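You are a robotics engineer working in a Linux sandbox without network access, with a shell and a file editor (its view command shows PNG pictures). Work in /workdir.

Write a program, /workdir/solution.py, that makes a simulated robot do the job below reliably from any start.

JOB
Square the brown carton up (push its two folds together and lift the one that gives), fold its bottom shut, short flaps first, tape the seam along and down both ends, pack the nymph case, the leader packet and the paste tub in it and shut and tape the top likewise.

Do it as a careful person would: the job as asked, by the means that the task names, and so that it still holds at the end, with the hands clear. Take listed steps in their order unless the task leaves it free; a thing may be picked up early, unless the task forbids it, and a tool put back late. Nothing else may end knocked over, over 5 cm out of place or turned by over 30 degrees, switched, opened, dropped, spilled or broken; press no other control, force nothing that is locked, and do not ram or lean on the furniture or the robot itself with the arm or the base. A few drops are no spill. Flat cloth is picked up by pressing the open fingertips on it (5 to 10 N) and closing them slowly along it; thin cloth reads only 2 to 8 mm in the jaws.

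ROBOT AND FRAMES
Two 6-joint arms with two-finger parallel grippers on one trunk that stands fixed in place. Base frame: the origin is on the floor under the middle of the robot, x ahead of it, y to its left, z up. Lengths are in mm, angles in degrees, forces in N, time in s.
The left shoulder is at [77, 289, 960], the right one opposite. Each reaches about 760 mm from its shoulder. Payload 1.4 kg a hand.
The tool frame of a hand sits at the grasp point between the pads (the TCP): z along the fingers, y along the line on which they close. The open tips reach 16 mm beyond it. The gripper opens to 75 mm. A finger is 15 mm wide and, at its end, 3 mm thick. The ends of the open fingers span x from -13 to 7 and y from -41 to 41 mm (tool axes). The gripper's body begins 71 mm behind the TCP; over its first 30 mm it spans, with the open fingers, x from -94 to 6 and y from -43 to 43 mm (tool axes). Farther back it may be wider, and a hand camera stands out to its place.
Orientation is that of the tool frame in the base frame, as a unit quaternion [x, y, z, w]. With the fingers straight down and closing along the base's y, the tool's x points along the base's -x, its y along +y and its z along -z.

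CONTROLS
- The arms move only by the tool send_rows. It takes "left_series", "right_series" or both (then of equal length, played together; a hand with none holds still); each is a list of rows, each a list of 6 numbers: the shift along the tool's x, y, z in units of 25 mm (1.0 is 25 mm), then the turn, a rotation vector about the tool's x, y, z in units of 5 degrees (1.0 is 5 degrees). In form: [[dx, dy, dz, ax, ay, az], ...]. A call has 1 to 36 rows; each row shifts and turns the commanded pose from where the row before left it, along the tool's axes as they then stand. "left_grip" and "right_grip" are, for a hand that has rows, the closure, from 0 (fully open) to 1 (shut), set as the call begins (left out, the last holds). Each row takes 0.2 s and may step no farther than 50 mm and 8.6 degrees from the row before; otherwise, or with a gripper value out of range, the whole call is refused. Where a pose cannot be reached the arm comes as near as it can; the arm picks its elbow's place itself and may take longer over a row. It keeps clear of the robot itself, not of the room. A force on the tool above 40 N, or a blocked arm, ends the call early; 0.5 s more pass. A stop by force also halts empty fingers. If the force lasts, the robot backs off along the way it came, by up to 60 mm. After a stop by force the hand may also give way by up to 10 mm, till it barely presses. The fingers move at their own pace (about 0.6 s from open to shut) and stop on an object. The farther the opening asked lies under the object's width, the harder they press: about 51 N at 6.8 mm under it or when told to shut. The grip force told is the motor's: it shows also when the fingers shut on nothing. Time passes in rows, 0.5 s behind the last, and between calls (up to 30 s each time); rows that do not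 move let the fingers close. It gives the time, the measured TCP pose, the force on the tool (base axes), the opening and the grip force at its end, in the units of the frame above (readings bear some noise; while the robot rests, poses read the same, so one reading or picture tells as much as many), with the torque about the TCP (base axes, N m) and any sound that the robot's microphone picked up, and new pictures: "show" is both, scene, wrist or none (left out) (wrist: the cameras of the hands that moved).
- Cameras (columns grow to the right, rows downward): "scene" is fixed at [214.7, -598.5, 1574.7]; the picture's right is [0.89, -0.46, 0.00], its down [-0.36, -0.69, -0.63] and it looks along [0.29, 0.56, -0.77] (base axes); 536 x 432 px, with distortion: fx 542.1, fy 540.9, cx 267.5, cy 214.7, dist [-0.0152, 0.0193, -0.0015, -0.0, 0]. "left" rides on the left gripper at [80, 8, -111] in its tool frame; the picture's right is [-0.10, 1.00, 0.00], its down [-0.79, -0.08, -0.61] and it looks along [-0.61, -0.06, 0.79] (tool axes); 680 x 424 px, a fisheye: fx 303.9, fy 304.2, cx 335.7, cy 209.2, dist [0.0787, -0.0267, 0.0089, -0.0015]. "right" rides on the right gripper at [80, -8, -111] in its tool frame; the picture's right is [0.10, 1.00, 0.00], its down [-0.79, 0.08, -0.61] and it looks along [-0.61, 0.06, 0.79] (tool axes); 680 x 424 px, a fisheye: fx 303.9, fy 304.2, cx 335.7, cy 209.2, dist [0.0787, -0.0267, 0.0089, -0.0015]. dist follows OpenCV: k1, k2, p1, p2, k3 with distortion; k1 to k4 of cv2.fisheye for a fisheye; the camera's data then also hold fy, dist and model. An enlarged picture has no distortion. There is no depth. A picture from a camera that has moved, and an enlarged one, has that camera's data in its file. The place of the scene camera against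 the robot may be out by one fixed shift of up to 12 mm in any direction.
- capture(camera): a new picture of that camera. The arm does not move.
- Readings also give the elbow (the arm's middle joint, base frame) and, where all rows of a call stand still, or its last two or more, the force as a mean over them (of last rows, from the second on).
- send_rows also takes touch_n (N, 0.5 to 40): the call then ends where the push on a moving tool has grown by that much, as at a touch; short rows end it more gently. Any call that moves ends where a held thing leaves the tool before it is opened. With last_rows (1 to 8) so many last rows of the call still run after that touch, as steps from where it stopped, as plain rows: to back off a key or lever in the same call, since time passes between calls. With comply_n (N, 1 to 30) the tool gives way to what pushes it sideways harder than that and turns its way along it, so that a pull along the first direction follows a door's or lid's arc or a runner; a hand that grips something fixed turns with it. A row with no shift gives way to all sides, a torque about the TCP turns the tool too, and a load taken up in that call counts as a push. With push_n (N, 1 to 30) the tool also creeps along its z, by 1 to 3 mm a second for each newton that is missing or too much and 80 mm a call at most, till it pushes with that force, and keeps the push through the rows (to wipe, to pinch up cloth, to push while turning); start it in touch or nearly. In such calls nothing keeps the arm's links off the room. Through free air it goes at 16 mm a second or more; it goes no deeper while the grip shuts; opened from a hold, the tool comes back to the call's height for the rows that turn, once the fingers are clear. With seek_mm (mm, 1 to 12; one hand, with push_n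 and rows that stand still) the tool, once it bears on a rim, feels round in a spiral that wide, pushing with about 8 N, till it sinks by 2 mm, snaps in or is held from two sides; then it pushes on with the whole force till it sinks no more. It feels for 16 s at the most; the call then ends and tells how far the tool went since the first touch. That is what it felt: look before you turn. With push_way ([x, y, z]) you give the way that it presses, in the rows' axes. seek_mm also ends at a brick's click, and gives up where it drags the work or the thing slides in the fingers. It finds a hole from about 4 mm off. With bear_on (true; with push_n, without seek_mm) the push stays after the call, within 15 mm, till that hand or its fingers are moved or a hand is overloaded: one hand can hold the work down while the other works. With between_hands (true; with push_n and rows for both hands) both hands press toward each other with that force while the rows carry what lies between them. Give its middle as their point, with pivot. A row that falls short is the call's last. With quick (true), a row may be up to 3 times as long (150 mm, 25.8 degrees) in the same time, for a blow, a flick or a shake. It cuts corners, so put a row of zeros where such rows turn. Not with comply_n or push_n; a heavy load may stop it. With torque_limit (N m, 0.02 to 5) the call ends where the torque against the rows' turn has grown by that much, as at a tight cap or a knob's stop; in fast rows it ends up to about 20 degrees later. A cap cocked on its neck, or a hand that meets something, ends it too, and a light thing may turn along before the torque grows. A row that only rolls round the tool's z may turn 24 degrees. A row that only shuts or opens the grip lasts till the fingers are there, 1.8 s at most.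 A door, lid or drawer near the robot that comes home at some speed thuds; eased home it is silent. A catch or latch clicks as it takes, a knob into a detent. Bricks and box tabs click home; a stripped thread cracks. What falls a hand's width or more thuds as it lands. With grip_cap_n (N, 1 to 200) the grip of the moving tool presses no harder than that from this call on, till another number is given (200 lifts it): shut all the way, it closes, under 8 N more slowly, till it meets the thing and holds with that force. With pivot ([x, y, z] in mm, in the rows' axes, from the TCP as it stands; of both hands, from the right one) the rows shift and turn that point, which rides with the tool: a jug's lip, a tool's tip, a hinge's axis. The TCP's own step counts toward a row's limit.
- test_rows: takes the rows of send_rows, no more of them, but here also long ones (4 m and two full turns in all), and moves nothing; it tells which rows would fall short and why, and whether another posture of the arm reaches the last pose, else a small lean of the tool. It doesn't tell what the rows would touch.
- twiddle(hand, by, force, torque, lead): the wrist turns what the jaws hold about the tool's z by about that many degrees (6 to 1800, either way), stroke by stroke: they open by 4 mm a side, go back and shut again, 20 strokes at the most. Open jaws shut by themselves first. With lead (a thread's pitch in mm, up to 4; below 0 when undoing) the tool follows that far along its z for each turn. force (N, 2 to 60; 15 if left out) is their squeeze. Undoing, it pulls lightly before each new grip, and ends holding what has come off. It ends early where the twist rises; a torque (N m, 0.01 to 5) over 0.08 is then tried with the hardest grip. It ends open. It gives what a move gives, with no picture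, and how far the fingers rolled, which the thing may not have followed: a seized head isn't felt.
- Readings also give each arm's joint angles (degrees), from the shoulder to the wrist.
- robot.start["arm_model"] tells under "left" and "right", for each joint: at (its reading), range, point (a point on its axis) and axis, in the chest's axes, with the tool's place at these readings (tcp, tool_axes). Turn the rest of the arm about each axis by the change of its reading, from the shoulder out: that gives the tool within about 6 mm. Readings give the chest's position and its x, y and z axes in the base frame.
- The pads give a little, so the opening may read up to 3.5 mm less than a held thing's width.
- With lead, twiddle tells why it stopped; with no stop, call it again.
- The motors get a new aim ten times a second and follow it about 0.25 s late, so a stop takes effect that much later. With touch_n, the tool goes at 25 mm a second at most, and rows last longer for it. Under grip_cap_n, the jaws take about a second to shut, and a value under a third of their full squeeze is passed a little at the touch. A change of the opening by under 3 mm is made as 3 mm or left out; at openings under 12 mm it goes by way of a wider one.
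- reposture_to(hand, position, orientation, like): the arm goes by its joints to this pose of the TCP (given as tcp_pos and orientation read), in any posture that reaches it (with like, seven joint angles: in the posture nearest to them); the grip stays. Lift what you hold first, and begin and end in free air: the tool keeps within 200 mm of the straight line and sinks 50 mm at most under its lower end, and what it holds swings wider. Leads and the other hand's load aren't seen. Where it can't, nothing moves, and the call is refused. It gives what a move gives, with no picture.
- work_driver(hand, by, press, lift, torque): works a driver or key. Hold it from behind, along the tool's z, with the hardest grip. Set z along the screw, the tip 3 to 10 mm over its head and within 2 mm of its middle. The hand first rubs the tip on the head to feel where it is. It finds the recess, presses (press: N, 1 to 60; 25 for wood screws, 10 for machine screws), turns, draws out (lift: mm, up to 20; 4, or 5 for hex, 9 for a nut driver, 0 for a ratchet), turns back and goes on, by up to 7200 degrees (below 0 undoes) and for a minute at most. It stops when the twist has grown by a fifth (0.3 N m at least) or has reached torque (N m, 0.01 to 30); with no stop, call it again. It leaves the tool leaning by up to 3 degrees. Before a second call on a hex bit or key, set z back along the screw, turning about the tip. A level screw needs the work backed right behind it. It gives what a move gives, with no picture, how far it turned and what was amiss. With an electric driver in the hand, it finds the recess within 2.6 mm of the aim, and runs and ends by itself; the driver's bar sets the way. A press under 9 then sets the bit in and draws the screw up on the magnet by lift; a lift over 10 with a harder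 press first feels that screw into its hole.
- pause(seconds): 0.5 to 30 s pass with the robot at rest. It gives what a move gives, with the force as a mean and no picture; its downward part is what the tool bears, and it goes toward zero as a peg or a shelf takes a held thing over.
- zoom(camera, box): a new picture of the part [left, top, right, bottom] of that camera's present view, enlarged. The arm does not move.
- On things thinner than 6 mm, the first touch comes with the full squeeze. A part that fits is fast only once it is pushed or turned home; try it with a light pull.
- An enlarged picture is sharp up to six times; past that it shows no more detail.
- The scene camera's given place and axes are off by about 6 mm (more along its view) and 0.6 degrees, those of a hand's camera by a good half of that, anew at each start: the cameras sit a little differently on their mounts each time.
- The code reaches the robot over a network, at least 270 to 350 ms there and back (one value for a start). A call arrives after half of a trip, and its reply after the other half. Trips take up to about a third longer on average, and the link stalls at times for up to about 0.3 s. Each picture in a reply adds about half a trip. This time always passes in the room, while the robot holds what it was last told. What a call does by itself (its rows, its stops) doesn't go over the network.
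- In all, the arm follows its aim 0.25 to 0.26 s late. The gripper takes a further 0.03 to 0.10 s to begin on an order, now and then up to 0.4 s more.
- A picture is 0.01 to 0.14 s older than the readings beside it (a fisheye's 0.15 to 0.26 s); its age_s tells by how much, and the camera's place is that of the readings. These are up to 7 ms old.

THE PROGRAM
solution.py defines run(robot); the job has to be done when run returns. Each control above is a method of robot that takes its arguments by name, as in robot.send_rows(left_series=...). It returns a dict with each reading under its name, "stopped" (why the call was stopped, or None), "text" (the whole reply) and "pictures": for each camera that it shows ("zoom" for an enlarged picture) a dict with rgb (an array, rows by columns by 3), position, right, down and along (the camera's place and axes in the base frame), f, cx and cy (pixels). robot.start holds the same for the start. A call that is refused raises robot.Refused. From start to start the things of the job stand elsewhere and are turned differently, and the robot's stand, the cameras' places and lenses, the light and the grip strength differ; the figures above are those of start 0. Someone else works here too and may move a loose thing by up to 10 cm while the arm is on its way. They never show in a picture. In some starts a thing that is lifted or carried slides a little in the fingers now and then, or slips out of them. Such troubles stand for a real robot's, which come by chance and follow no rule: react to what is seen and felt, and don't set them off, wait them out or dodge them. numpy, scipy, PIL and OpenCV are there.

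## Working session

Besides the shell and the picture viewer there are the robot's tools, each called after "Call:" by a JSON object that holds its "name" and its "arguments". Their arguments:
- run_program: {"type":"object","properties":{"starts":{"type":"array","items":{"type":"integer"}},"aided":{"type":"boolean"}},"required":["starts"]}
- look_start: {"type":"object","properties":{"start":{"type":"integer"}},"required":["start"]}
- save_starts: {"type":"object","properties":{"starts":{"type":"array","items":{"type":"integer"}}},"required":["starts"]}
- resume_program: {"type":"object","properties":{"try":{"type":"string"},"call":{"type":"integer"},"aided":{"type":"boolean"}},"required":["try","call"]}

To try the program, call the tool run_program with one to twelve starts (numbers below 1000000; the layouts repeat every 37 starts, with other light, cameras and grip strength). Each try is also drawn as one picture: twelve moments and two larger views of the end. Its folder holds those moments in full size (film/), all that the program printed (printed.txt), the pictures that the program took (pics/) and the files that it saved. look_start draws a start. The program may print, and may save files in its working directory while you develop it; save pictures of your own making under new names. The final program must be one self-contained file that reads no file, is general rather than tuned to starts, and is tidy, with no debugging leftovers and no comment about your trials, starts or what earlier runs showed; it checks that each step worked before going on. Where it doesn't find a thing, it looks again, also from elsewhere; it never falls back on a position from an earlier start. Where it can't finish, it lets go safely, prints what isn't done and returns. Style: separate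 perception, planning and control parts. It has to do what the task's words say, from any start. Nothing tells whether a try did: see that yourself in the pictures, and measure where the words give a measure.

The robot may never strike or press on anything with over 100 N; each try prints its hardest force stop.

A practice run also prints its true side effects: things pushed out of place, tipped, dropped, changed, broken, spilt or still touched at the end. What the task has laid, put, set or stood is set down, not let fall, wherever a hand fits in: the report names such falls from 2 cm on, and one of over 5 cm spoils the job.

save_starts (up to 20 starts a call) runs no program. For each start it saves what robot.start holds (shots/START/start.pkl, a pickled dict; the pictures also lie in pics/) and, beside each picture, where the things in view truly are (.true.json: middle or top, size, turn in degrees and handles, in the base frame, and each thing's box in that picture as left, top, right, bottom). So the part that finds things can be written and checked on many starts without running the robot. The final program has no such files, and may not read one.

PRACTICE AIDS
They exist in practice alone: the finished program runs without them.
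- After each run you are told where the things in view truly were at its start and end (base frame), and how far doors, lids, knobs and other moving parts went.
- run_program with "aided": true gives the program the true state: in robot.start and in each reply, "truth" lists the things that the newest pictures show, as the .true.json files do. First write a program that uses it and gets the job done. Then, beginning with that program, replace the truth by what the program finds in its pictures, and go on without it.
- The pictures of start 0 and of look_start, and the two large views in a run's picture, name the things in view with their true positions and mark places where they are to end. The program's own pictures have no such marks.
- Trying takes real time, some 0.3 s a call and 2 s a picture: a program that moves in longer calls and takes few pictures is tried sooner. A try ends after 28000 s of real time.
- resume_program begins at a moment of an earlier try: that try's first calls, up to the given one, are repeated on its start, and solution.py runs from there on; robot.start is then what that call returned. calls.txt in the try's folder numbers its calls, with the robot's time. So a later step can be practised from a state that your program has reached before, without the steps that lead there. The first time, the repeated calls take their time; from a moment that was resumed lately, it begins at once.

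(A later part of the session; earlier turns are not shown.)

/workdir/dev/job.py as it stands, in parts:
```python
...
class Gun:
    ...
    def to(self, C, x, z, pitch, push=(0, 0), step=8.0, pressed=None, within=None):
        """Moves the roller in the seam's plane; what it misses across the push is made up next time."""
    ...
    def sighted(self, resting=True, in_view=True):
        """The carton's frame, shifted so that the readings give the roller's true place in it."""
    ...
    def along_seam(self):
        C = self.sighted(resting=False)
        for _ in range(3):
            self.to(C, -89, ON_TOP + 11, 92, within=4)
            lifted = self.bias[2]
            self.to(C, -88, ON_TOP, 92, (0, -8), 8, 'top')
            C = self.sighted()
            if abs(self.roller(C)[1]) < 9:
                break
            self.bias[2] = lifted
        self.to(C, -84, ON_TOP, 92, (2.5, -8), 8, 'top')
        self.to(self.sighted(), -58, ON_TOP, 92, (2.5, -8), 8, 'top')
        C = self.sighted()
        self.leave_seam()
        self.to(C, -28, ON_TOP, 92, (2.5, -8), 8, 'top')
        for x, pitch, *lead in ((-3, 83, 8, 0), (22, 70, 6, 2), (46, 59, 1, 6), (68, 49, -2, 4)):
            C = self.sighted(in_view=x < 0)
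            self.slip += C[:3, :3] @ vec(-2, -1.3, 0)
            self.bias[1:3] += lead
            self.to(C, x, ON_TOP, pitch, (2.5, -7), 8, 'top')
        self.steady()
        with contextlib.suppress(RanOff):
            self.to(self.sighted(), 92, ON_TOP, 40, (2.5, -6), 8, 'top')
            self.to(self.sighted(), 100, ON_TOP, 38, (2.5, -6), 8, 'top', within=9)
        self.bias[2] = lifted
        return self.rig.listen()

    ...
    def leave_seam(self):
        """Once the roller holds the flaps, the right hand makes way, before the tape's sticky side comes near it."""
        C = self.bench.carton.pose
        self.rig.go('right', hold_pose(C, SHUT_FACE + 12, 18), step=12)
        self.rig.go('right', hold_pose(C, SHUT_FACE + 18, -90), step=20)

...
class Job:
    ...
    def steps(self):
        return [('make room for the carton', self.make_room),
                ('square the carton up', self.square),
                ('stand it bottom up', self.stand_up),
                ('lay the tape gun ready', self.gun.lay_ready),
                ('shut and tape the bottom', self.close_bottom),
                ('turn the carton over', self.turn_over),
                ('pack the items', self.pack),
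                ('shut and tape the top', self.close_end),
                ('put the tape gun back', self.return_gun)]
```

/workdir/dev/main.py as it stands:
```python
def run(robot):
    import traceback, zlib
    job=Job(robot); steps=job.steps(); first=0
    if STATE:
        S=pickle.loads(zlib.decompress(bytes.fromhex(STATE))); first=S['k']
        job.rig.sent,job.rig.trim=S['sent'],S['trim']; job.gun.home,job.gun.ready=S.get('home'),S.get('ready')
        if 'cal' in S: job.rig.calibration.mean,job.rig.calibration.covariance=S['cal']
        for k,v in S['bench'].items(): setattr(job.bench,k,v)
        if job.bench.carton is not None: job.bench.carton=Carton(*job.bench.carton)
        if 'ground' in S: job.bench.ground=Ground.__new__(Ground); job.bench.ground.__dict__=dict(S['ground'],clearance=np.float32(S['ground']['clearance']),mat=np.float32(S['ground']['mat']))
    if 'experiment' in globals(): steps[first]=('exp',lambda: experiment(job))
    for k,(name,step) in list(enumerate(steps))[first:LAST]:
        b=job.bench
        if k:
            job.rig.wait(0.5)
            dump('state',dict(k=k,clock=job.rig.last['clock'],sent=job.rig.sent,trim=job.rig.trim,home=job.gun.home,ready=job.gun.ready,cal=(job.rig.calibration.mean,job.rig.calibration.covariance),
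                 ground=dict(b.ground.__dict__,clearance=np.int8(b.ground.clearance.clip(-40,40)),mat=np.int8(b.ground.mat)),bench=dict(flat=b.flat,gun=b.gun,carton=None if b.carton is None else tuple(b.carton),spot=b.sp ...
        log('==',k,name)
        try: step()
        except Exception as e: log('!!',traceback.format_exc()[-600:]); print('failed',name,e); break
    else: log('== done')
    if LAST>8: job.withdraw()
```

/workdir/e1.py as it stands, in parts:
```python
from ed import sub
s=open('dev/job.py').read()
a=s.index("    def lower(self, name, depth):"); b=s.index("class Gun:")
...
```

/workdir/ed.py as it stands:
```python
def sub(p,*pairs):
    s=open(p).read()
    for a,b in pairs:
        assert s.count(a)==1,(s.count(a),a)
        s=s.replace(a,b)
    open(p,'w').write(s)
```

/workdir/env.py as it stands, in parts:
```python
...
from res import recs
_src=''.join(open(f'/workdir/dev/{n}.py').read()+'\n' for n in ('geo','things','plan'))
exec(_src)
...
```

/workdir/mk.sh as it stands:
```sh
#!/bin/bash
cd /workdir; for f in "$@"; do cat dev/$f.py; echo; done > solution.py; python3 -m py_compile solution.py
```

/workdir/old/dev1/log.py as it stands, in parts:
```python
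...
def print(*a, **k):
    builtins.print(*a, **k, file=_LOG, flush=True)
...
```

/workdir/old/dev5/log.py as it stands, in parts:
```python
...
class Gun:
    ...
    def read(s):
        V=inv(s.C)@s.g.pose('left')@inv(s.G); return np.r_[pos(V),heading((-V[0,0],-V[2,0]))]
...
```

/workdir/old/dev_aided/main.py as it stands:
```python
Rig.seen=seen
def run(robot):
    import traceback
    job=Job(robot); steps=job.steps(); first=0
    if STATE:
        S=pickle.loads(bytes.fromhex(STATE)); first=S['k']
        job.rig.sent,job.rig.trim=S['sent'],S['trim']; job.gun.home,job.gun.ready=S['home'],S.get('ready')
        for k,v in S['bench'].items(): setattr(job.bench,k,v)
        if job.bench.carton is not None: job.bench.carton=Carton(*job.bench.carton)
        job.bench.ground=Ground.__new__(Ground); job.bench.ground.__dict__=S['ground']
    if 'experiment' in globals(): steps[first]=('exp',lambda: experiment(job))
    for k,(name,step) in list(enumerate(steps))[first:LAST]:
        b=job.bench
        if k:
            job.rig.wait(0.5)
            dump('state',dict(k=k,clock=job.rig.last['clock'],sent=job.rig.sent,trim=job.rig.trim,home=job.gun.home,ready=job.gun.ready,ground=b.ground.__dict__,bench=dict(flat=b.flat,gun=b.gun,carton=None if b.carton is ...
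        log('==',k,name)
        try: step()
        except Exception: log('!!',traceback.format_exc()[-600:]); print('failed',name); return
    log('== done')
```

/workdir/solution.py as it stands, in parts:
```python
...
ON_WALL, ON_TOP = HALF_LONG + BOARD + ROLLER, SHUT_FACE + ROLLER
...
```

```bash
cd /workdir && export OMP_NUM_THREADS=1 && cat > p.py <<'E'
from ed import sub
sub('dev/job.py',('''        self.to(self.sighted(), -58, ON_TOP, 92, (2.5, -8), 8, 'top')
        C = self.sighted()
        self.leave_seam()
        self.to(C, -28, ON_TOP, 92, (2.5, -8), 8, 'top')
''','''        self.sighted()
        self.leave_seam()
        for x in (-56, -28):
            self.to(self.sighted(in_view=False), x, ON_TOP, 92, (2.5, -8), 8, 'top')
'''),("C = self.sighted(in_view=x < 0)","C = self.sighted(in_view=False)"))
E
python3 p.py; cat > dev/run.py <<'E'
def attempt(steps):
    """Does the steps in their order; returns the names of those that are not done."""
    for k, (name, step) in enumerate(steps):
        try:
            step()
        except Exception as trouble:
            print(f'Could not {name}: {trouble}')
            return [name for name, _ in steps[k:]]
    return []


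def run(robot):
    job = Job(robot)
    undone = attempt(job.steps())
    if undone:
        attempt([('let go', job.withdraw)])
    undone += attempt([('put the tape gun back', job.return_gun)])
    undone += attempt([('take the hands away', job.withdraw)])
    print('Not done: ' + ', '.join(undone) + '.' if undone else 'The carton is packed, shut and taped at both ends.')
E
cat > fin.sh <<'E'
#!/bin/bash
# the final build
cd /workdir; python3 - <<'P'
import re
parts=[open(f'dev/{n}.py').read().strip('\n') for n in 'head geo things cam shapes fit eyes plan rig job run'.split()]
s=parts[0]+'\n'+'\n\n\n'.join(parts[1:])+'\n'
s=''.join(l for l in s.splitlines(True) if '#DEV' not in l)
s=re.sub(r'\n{4,}','\n\n\n',s)
open('solution.py','w').write(s)
P
python3 -m py_compile solution.py
E
chmod +x fin.sh; cat > dev/head.py <<'E'
"""Squares a carton up, tapes its bottom, packs three items in it and tapes its top.

The parts, in their order: geometry and the arm's model, the things of the job, perception (cameras, looks,
fitting, finding), planning (poses of the hands) and control (moving the arms, the steps of the job).
"""
E
python3 - <<'E'
from ed import sub
sub('dev/job.py',("""self.close_end),
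                ('put the tape gun back', self.return_gun)]""","""self.close_end)]"""))
sub('dev/main.py',("steps=job.steps();","steps=job.steps()+[('gun back',job.return_gun)];"))
E
./fin.sh; python3 -m pyflakes solution.py 2>&1 | head; wc solution.py; awk 'length>140' solution.py | wc -l;  awk 'length>120' solution.py | wc -l; grep -n 'log(\|snap(\|FITS\|spy\|show(\|trace\|SEEN' solution.py
```

```text
python3.13: No module named pyflakes
  2391  14103 112363 solution.py
4
31
317:        logs = np.log(rgb + 10)
```

Call:
{"name": "run_program", "arguments": {"starts": [136,137,139,141]}}

```text
start 136: the program ran to its end; ended at 1201 s after 528 calls; force stops 0; side effects: none; picture: runs/097_start136/film.png
truly, at the start (base frame, mm): nymph case middle [605.0, -185.0, 743.0], turned 170.0 degrees; brown carton inside top [390.0, 149.0, 803.0], turned -99.0 degrees; leader packet middle [456.0, -186.0, 744.0], turned 73.0 degrees; paste tub middle [334.0, -205.0, 746.0], turned -86.0 degrees; spool nut middle [460.0, -555.0, 775.0], turned -90.0 degrees; reel spool middle [460.0, -555.0, 759.0], turned -130.0 degrees; brown carton left bottom flap middle [357.0, 185.0, 738.0], turned to 0.0 degrees (shut 90.0, open 0.0); brown carton front bottom flap middle [349.0, 156.0, 732.0], turned to 0.0 degrees (shut 90.0, open 0.0); reel frame middle [466.0, -555.0, 754.0], turned -90.0 degrees; brown carton left wall middle [434.0, 173.0, 738.0], turned to 2.0 degrees (shut 90.0, open 0.0); scrap tray middle [460.0, -355.0, 741.0], turned -87.0 degrees; brown carton left top flap middle [510.0, 161.0, 738.0], turned to 0.0 degrees (shut 90.0, open 0.0); brown carton back bottom flap middle [327.0, 18.0, 741.0], turned to 0.0 degrees (shut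 90.0, open 0.0); brown carton front top flap middle [509.0, 131.0, 732.0], turned to 0.0 degrees (shut 90.0, open 0.0); brown carton back wall middle [408.0, 5.0, 741.0], turned to 178.0 degrees (shut 90.0, open 0.0); brown carton right bottom flap middle [326.0, -13.0, 734.0], turned to -0.0 degrees (shut 90.0, open 0.0)
truly, at the end (base frame, mm): brown carton middle [320.0, 95.0, 777.0], turned 37.0 degrees; brown carton inside top [363.0, 38.0, 738.0], turned 37.0 degrees; scrap tray middle [460.0, -355.0, 741.0], turned -87.0 degrees; spool nut middle [460.0, -555.0, 775.0], turned -90.0 degrees; reel spool middle [460.0, -555.0, 759.0], turned -130.0 degrees; brown carton front top flap middle [341.0, 67.0, 823.0], turned to 90.7 degrees (shut 90.0, open 0.0); red tape gun middle [525.0, 441.0, 759.0], turned -3.0 degrees; reel frame middle [466.0, -555.0, 754.0], turned -90.0 degrees; brown carton right top flap middle [419.0, 78.0, 815.0], turned to 95.9 degrees (shut 90.0, open 0.0); brown carton right wall middle [446.0, 101.0, 777.0], turned to 87.9 degrees (shut 90.0, open 0.0); brown carton back top flap middle [389.0, 12.0, 823.0], turned to 90.3 degrees (shut 90.0, open 0.0); brown carton front bottom flap middle [341.0, 67.0, 732.0], turned to 90.0 degrees (shut 90.0, open 0.0); brown carton left top flap middle [311.0, 0.0, 812.0], turned to 101.4 degrees (shut 90.0, open 0.0); brown carton left wall middle [284.0, -22.0, 777.0], turned to 87.9 degrees (shut 90.0, open 0.0)
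truly, parts that move: brown carton left bottom flap turns from 90 (shut) to 0 (open) degrees: 0 at the start, 0 to 160 on the way, 89.7 at the end; brown carton front bottom flap turns from 90 (shut) to 0 (open) degrees: 0 at the start, -5.9 to 90.6 on the way, 90 at the end; brown carton left wall turns from 90 (shut) to 0 (open) degrees: 2 at the start, 2 to 135 on the way, 87.9 at the end; brown carton left top flap turns from 90 (shut) to 0 (open) degrees: 0 at the start, 0 to 166.9 on the way, 101.4 at the end; brown carton back bottom flap turns from 90 (shut) to 0 (open) degrees: 0 at the start, -17.6 to 90.1 on the way, 90 at the end; brown carton front top flap turns from 90 (shut) to 0 (open) degrees: 0 at the start, -12.1 to 90.8 on the way, 90.7 at the end; brown carton back wall turns from 90 (shut) to 0 (open) degrees: 178 at the start, 45 to 178 on the way, 92.1 at the end; brown carton right bottom flap turns from 90 (shut) to 0 (open) degrees: -0 at the start, -0 to 160.3 on the way, 94.3 at the end
The carton is packed, shut and taped at both ends.

start 137: the program ran to its end; ended at 1260 s after 532 calls; force stops 0; side effects: none; picture: runs/097_start137/film.png
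truly, at the start (base frame, mm): brown carton middle [416.0, 115.0, 732.0], turned -83.0 degrees; nymph case middle [660.0, -217.0, 743.0], turned 66.0 degrees; brown carton inside top [377.0, 110.0, 803.0], turned -83.0 degrees; leader packet middle [418.0, -204.0, 744.0], turned 77.0 degrees; paste tub middle [337.0, -246.0, 746.0], turned 31.0 degrees; brown carton left bottom flap middle [336.0, 135.0, 738.0], turned to 0.0 degrees (shut 90.0, open 0.0); brown carton left wall middle [412.0, 145.0, 738.0], turned to 2.0 degrees (shut 90.0, open 0.0); brown carton front bottom flap middle [336.0, 105.0, 732.0], turned to 0.0 degrees (shut 90.0, open 0.0); brown carton left top flap middle [489.0, 155.0, 738.0], turned to 0.0 degrees (shut 90.0, open 0.0); brown carton right bottom flap middle [362.0, -63.0, 734.0], turned to -0.0 degrees (shut 90.0, open 0.0); brown carton back bottom flap middle [354.0, -34.0, 741.0], turned to 0.0 degrees (shut 90.0, open 0.0); brown carton front top flap middle [497.0, 126.0, 732.0], turned to 0.0 degrees (shut 90.0, open 0.0); brown carton back wall middle [434.0, -24.0, 741.0], turned to 178.0 degrees (shut 90.0, open 0.0); scrap tray middle [460.0, -355.0, 741.0], turned -87.0 degrees; brown carton back top flap middle [515.0, -13.0, 741.0], turned to 0.0 degrees (shut 90.0, open 0.0); carton leaflet middle [690.0, 105.0, 863.0], turned -90.0 degrees
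truly, at the end (base frame, mm): brown carton middle [347.0, 91.0, 777.0], turned 37.0 degrees; brown carton inside top [390.0, 34.0, 738.0], turned 37.0 degrees; scrap tray middle [460.0, -355.0, 741.0], turned -87.0 degrees; spool nut middle [460.0, -555.0, 775.0], turned -90.0 degrees; reel spool middle [460.0, -555.0, 759.0], turned -130.0 degrees; red tape gun middle [514.0, 441.0, 759.0], turned -7.0 degrees; brown carton front top flap middle [369.0, 62.0, 823.0], turned to 90.7 degrees (shut 90.0, open 0.0); reel frame middle [466.0, -555.0, 754.0], turned -90.0 degrees; brown carton right top flap middle [446.0, 74.0, 815.0], turned to 96.4 degrees (shut 90.0, open 0.0); brown carton right wall middle [474.0, 96.0, 777.0], turned to 87.8 degrees (shut 90.0, open 0.0); brown carton left wall middle [311.0, -26.0, 777.0], turned to 87.8 degrees (shut 90.0, open 0.0); brown carton left top flap middle [338.0, -4.0, 811.0], turned to 103.1 degrees (shut 90.0, open 0.0); brown carton front bottom flap middle [369.0, 62.0, 732.0], turned to 90.0 degrees (shut 90.0, open 0.0); brown carton back top flap middle [416.0, 8.0, 823.0], turned to 90.5 degrees (shut 90.0, open 0.0)
truly, parts that move: brown carton left bottom flap turns from 90 (shut) to 0 (open) degrees: 0 at the start, 0 to 161.2 on the way, 90.6 at the end; brown carton left wall turns from 90 (shut) to 0 (open) degrees: 2 at the start, 2 to 135 on the way, 87.8 at the end; brown carton front bottom flap turns from 90 (shut) to 0 (open) degrees: 0 at the start, -5.2 to 90.6 on the way, 90 at the end; brown carton left top flap turns from 90 (shut) to 0 (open) degrees: 0 at the start, 0 to 169.4 on the way, 103.1 at the end; brown carton right bottom flap turns from 90 (shut) to 0 (open) degrees: -0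 at the start, -0 to 158.8 on the way, 93.3 at the end; brown carton back bottom flap turns from 90 (shut) to 0 (open) degrees: 0 at the start, -19 to 90 on the way, 90 at the end; brown carton front top flap turns from 90 (shut) to 0 (open) degrees: 0 at the start, -12.1 to 90.8 on the way, 90.7 at the end; brown carton back wall turns from 90 (shut) to 0 (open) degrees: 178 at the start, 45 to 178 on the way, 92.2 at the end
The carton is packed, shut and taped at both ends.

start 139: the program ran to its end; ended at 1241 s after 541 calls; force stops 0; side effects: none; picture: runs/097_start139/film.png
truly, at the start (base frame, mm): brown carton middle [406.0, 268.0, 732.0], turned -98.0 degrees; nymph case middle [614.0, -108.0, 743.0], turned 177.0 degrees; brown carton inside top [367.0, 273.0, 803.0], turned -98.0 degrees; leader packet middle [477.0, -77.0, 744.0], turned -111.0 degrees; paste tub middle [321.0, -198.0, 746.0], turned 85.0 degrees; brown carton left bottom flap middle [333.0, 308.0, 738.0], turned to 0.0 degrees (shut 90.0, open 0.0); brown carton front bottom flap middle [325.0, 279.0, 732.0], turned to 0.0 degrees (shut 90.0, open 0.0); brown carton left wall middle [410.0, 298.0, 738.0], turned to 2.0 degrees (shut 90.0, open 0.0); brown carton back bottom flap middle [307.0, 140.0, 741.0], turned to 0.0 degrees (shut 90.0, open 0.0); brown carton left top flap middle [487.0, 288.0, 738.0], turned to 0.0 degrees (shut 90.0, open 0.0); brown carton front top flap middle [487.0, 257.0, 732.0], turned to 0.0 degrees (shut 90.0, open 0.0); brown carton back wall middle [388.0, 129.0, 741.0], turned to 178.0 degrees (shut 90.0, open 0.0); spool nut middle [460.0, -505.0, 775.0], turned -90.0 degrees; brown carton right bottom flap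 middle [307.0, 110.0, 734.0], turned to -0.0 degrees (shut 90.0, open 0.0); reel spool middle [460.0, -505.0, 759.0], turned -130.0 degrees; brown carton right wall middle [384.0, 99.0, 734.0], turned to 2.0 degrees (shut 90.0, open 0.0)
truly, at the end (base frame, mm): brown carton middle [338.0, 89.0, 777.0], turned 38.0 degrees; spool nut middle [460.0, -505.0, 775.0], turned -90.0 degrees; reel spool middle [460.0, -505.0, 759.0], turned -130.0 degrees; scrap tray middle [460.0, -305.0, 741.0], turned -87.0 degrees; reel frame middle [466.0, -505.0, 754.0], turned -90.0 degrees; red tape gun middle [460.0, 511.0, 759.0], turned 9.0 degrees; brown carton front top flap middle [360.0, 61.0, 823.0], turned to 90.7 degrees (shut 90.0, open 0.0); brown carton right top flap middle [438.0, 74.0, 815.0], turned to 96.1 degrees (shut 90.0, open 0.0); brown carton right wall middle [465.0, 97.0, 777.0], turned to 87.7 degrees (shut 90.0, open 0.0); brown carton left wall middle [305.0, -29.0, 777.0], turned to 87.7 degrees (shut 90.0, open 0.0); brown carton left top flap middle [332.0, -7.0, 811.0], turned to 102.4 degrees (shut 90.0, open 0.0); brown carton front bottom flap middle [360.0, 61.0, 732.0], turned to 90.0 degrees (shut 90.0, open 0.0)
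truly, parts that move: brown carton left bottom flap turns from 90 (shut) to 0 (open) degrees: 0 at the start, 0 to 161.2 on the way, 94.6 at the end; brown carton front bottom flap turns from 90 (shut) to 0 (open) degrees: 0 at the start, -6.8 to 90.6 on the way, 90 at the end; brown carton left wall turns from 90 (shut) to 0 (open) degrees: 2 at the start, 2 to 135 on the way, 87.7 at the end; brown carton back bottom flap turns from 90 (shut) to 0 (open) degrees: 0 at the start, -16 to 90.2 on the way, 90 at the end; brown carton left top flap turns from 90 (shut) to 0 (open) degrees: 0 at the start, 0 to 168.3 on the way, 102.4 at the end; brown carton front top flap turns from 90 (shut) to 0 (open) degrees: 0 at the start, -11.5 to 90.8 on the way, 90.7 at the end; brown carton back wall turns from 90 (shut) to 0 (open) degrees: 178 at the start, 45 to 178 on the way, 92.3 at the end; brown carton right bottom flap turns from 90 (shut) to 0 (open) degrees: -0 at the start, -0 to 164.5 on the way, 96.6 at the end
The carton is packed, shut and taped at both ends.

start 141: the program ran to its end; ended at 1231 s after 542 calls; force stops 0; side effects: none; picture: runs/097_start141/film.png
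truly, at the start (base frame, mm): brown carton middle [408.0, 226.0, 732.0], turned -102.0 degrees; nymph case middle [622.0, -141.0, 743.0], turned 160.0 degrees; brown carton inside top [369.0, 234.0, 803.0], turned -102.0 degrees; leader packet middle [410.0, -138.0, 744.0], turned -64.0 degrees; paste tub middle [302.0, -34.0, 746.0], turned -75.0 degrees; spool nut middle [460.0, -505.0, 775.0], turned -90.0 degrees; reel spool middle [460.0, -505.0, 759.0], turned -130.0 degrees; reel frame middle [466.0, -505.0, 754.0], turned -90.0 degrees; brown carton left bottom flap middle [338.0, 272.0, 738.0], turned to 0.0 degrees (shut 90.0, open 0.0); brown carton front bottom flap middle [328.0, 243.0, 732.0], turned to 0.0 degrees (shut 90.0, open 0.0); brown carton left wall middle [414.0, 255.0, 738.0], turned to 2.0 degrees (shut 90.0, open 0.0); scrap tray middle [460.0, -305.0, 741.0], turned -87.0 degrees; brown carton back bottom flap middle [299.0, 106.0, 741.0], turned to 0.0 degrees (shut 90.0, open 0.0); brown carton back wall middle [378.0, 89.0, 741.0], turned to 178.0 degrees (shut 90.0, open 0.0); brown carton right bottom flap middle [296.0, 76.0, 734.0], turned to -0.0 degrees (shut 90.0, open 0.0); brown carton left top flap middle [490.0, 239.0, 738.0], turned to 0.0 degrees (shut 90.0, open 0.0)
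truly, at the end (base frame, mm): brown carton middle [330.0, 92.0, 777.0], turned 38.0 degrees; brown carton inside top [374.0, 36.0, 738.0], turned 38.0 degrees; spool nut middle [460.0, -505.0, 775.0], turned -90.0 degrees; reel spool middle [460.0, -505.0, 759.0], turned -130.0 degrees; scrap tray middle [460.0, -305.0, 741.0], turned -87.0 degrees; red tape gun middle [475.0, 473.0, 759.0], turned 3.0 degrees; reel frame middle [466.0, -505.0, 754.0], turned -90.0 degrees; brown carton front top flap middle [352.0, 64.0, 823.0], turned to 90.7 degrees (shut 90.0, open 0.0); brown carton right top flap middle [430.0, 77.0, 815.0], turned to 96.9 degrees (shut 90.0, open 0.0); brown carton right wall middle [457.0, 100.0, 777.0], turned to 87.7 degrees (shut 90.0, open 0.0); brown carton left wall middle [296.0, -25.0, 777.0], turned to 87.7 degrees (shut 90.0, open 0.0); brown carton left top flap middle [323.0, -3.0, 811.0], turned to 102.9 degrees (shut 90.0, open 0.0); brown carton front bottom flap middle [352.0, 64.0, 732.0], turned to 90.0 degrees (shut 90.0, open 0.0); brown carton back top flap middle [401.0, 11.0, 823.0], turned to 90.6 degrees (shut 90.0, open 0.0)
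truly, parts that move: brown carton left bottom flap turns from 90 (shut) to 0 (open) degrees: 0 at the start, 0 to 152.9 on the way, 89.7 at the end; brown carton front bottom flap turns from 90 (shut) to 0 (open) degrees: 0 at the start, -6.1 to 90.5 on the way, 90 at the end; brown carton left wall turns from 90 (shut) to 0 (open) degrees: 2 at the start, 2 to 135 on the way, 87.7 at the end; brown carton back bottom flap turns from 90 (shut) to 0 (open) degrees: 0 at the start, -20.6 to 90.6 on the way, 90 at the end; brown carton back wall turns from 90 (shut) to 0 (open) degrees: 178 at the start, 45 to 178 on the way, 92.3 at the end; brown carton right bottom flap turns from 90 (shut) to 0 (open) degrees: -0 at the start, -0 to 163.8 on the way, 96.5 at the end; brown carton left top flap turns from 90 (shut) to 0 (open) degrees: 0 at the start, 0 to 169 on the way, 102.9 at the end; brown carton front top flap turns from 90 (shut) to 0 (open) degrees: 0 at the start, -12.5 to 90.8 on the way, 90.7 at the end
The carton is packed, shut and taped at both ends.
```

View /workdir/runs/097_start136/film.png

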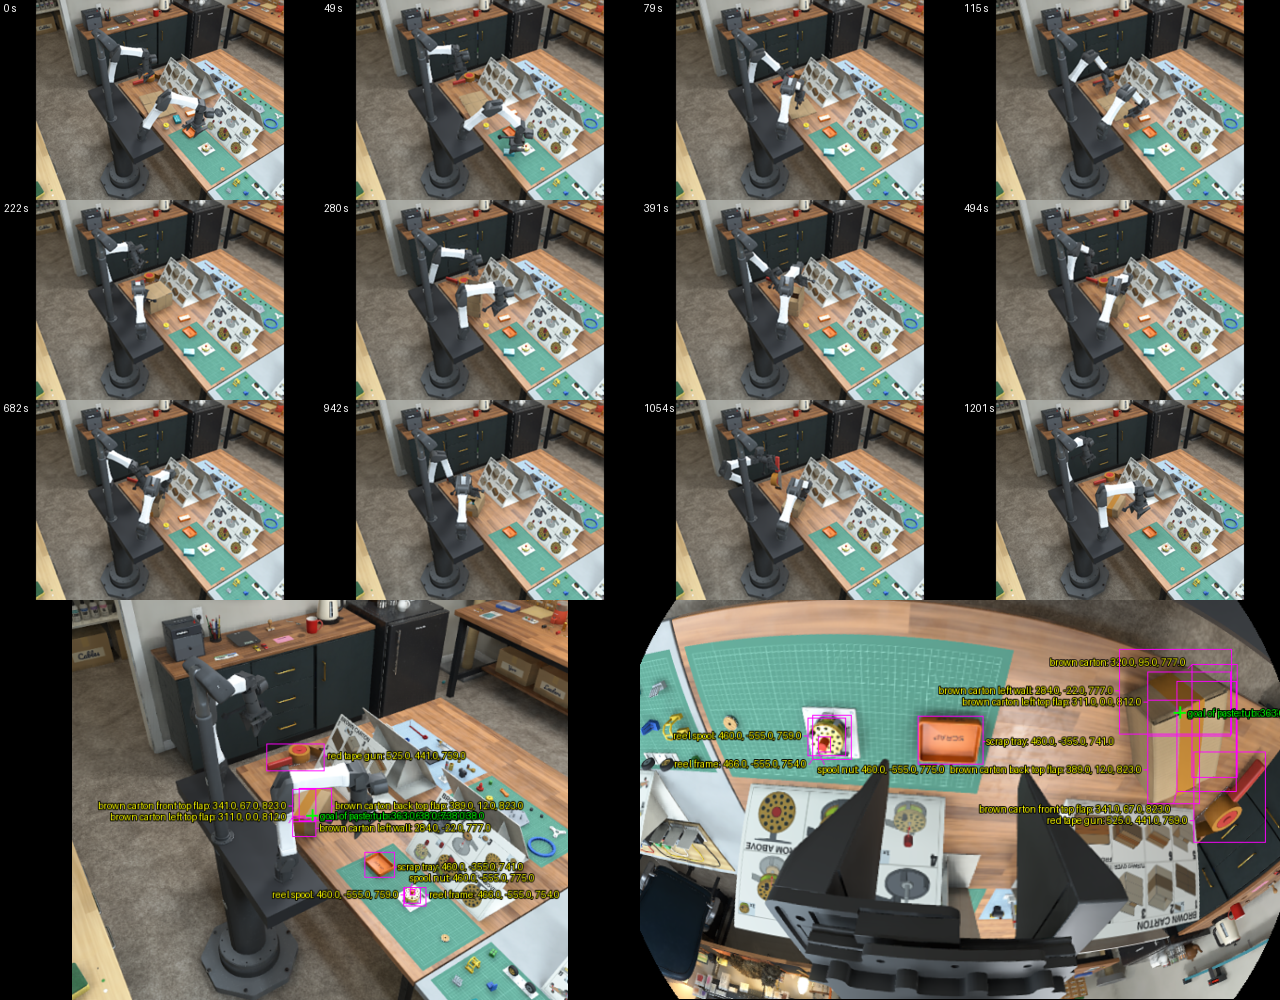

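```bash
cd /workdir; ls runs/097_start136 runs/097_start136/film; ls runs/097_start136/pics | wc -l; ls runs/097_start136/pics | tail -30 | tr '\n' ' '; head -5 runs/097_start136/calls.txt
```

```text
runs/097_start136:
calls.txt
film
film.png
pics
printed.txt
solution.py

runs/097_start136/film:
00_0s.png
01_49s.png
02_79s.png
03_115s.png
04_222s.png
05_280s.png
06_391s.png
07_494s.png
08_682s.png
09_942s.png
10_1054s.png
11_1201s.png
224
514_right.json 514_right.png 517_right.json 517_right.png 519_right.json 519_right.png 521_right.json 521_right.png 523_right.json 523_right.png 525_right.json 525_right.png 527_right.json 527_right.png 532_right.json 532_right.png 534_right.json 534_right.png 554_left.json 554_left.png 555_right.json 555_right.png 557_left.json 557_left.png 559_left.json 559_left.png 564_left.json 564_left.png 574_left.json 574_left.png 1 4.1 s send_rows
2 4.4 s capture
3 4.9 s capture
4 9.2 s send_rows
5 9.5 s capture
```

```bash
cd /workdir && cat fin.sh && cp solution.py /tmp/sol_before.py && ./fin.sh; cmp solution.py /tmp/sol_before.py && echo same; wc solution.py; ls runs | tail -8
```

```text
#!/bin/bash
# the final build
cd /workdir; python3 - <<'P'
import re
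parts=[open(f'dev/{n}.py').read().strip('\n') for n in 'head geo things cam shapes fit eyes plan rig job run'.split()]
s=parts[0]+'\n'+'\n\n\n'.join(parts[1:])+'\n'
s=''.join(l for l in s.splitlines(True) if '#DEV' not in l)
s=re.sub(r'\n{4,}','\n\n\n',s)
open('solution.py','w').write(s)
P
python3 -m py_compile solution.py
same
  2391  14103 112363 solution.py
095_start33
095_start35
095_start9
096_start35
097_start136
097_start137
097_start139
097_start141
```

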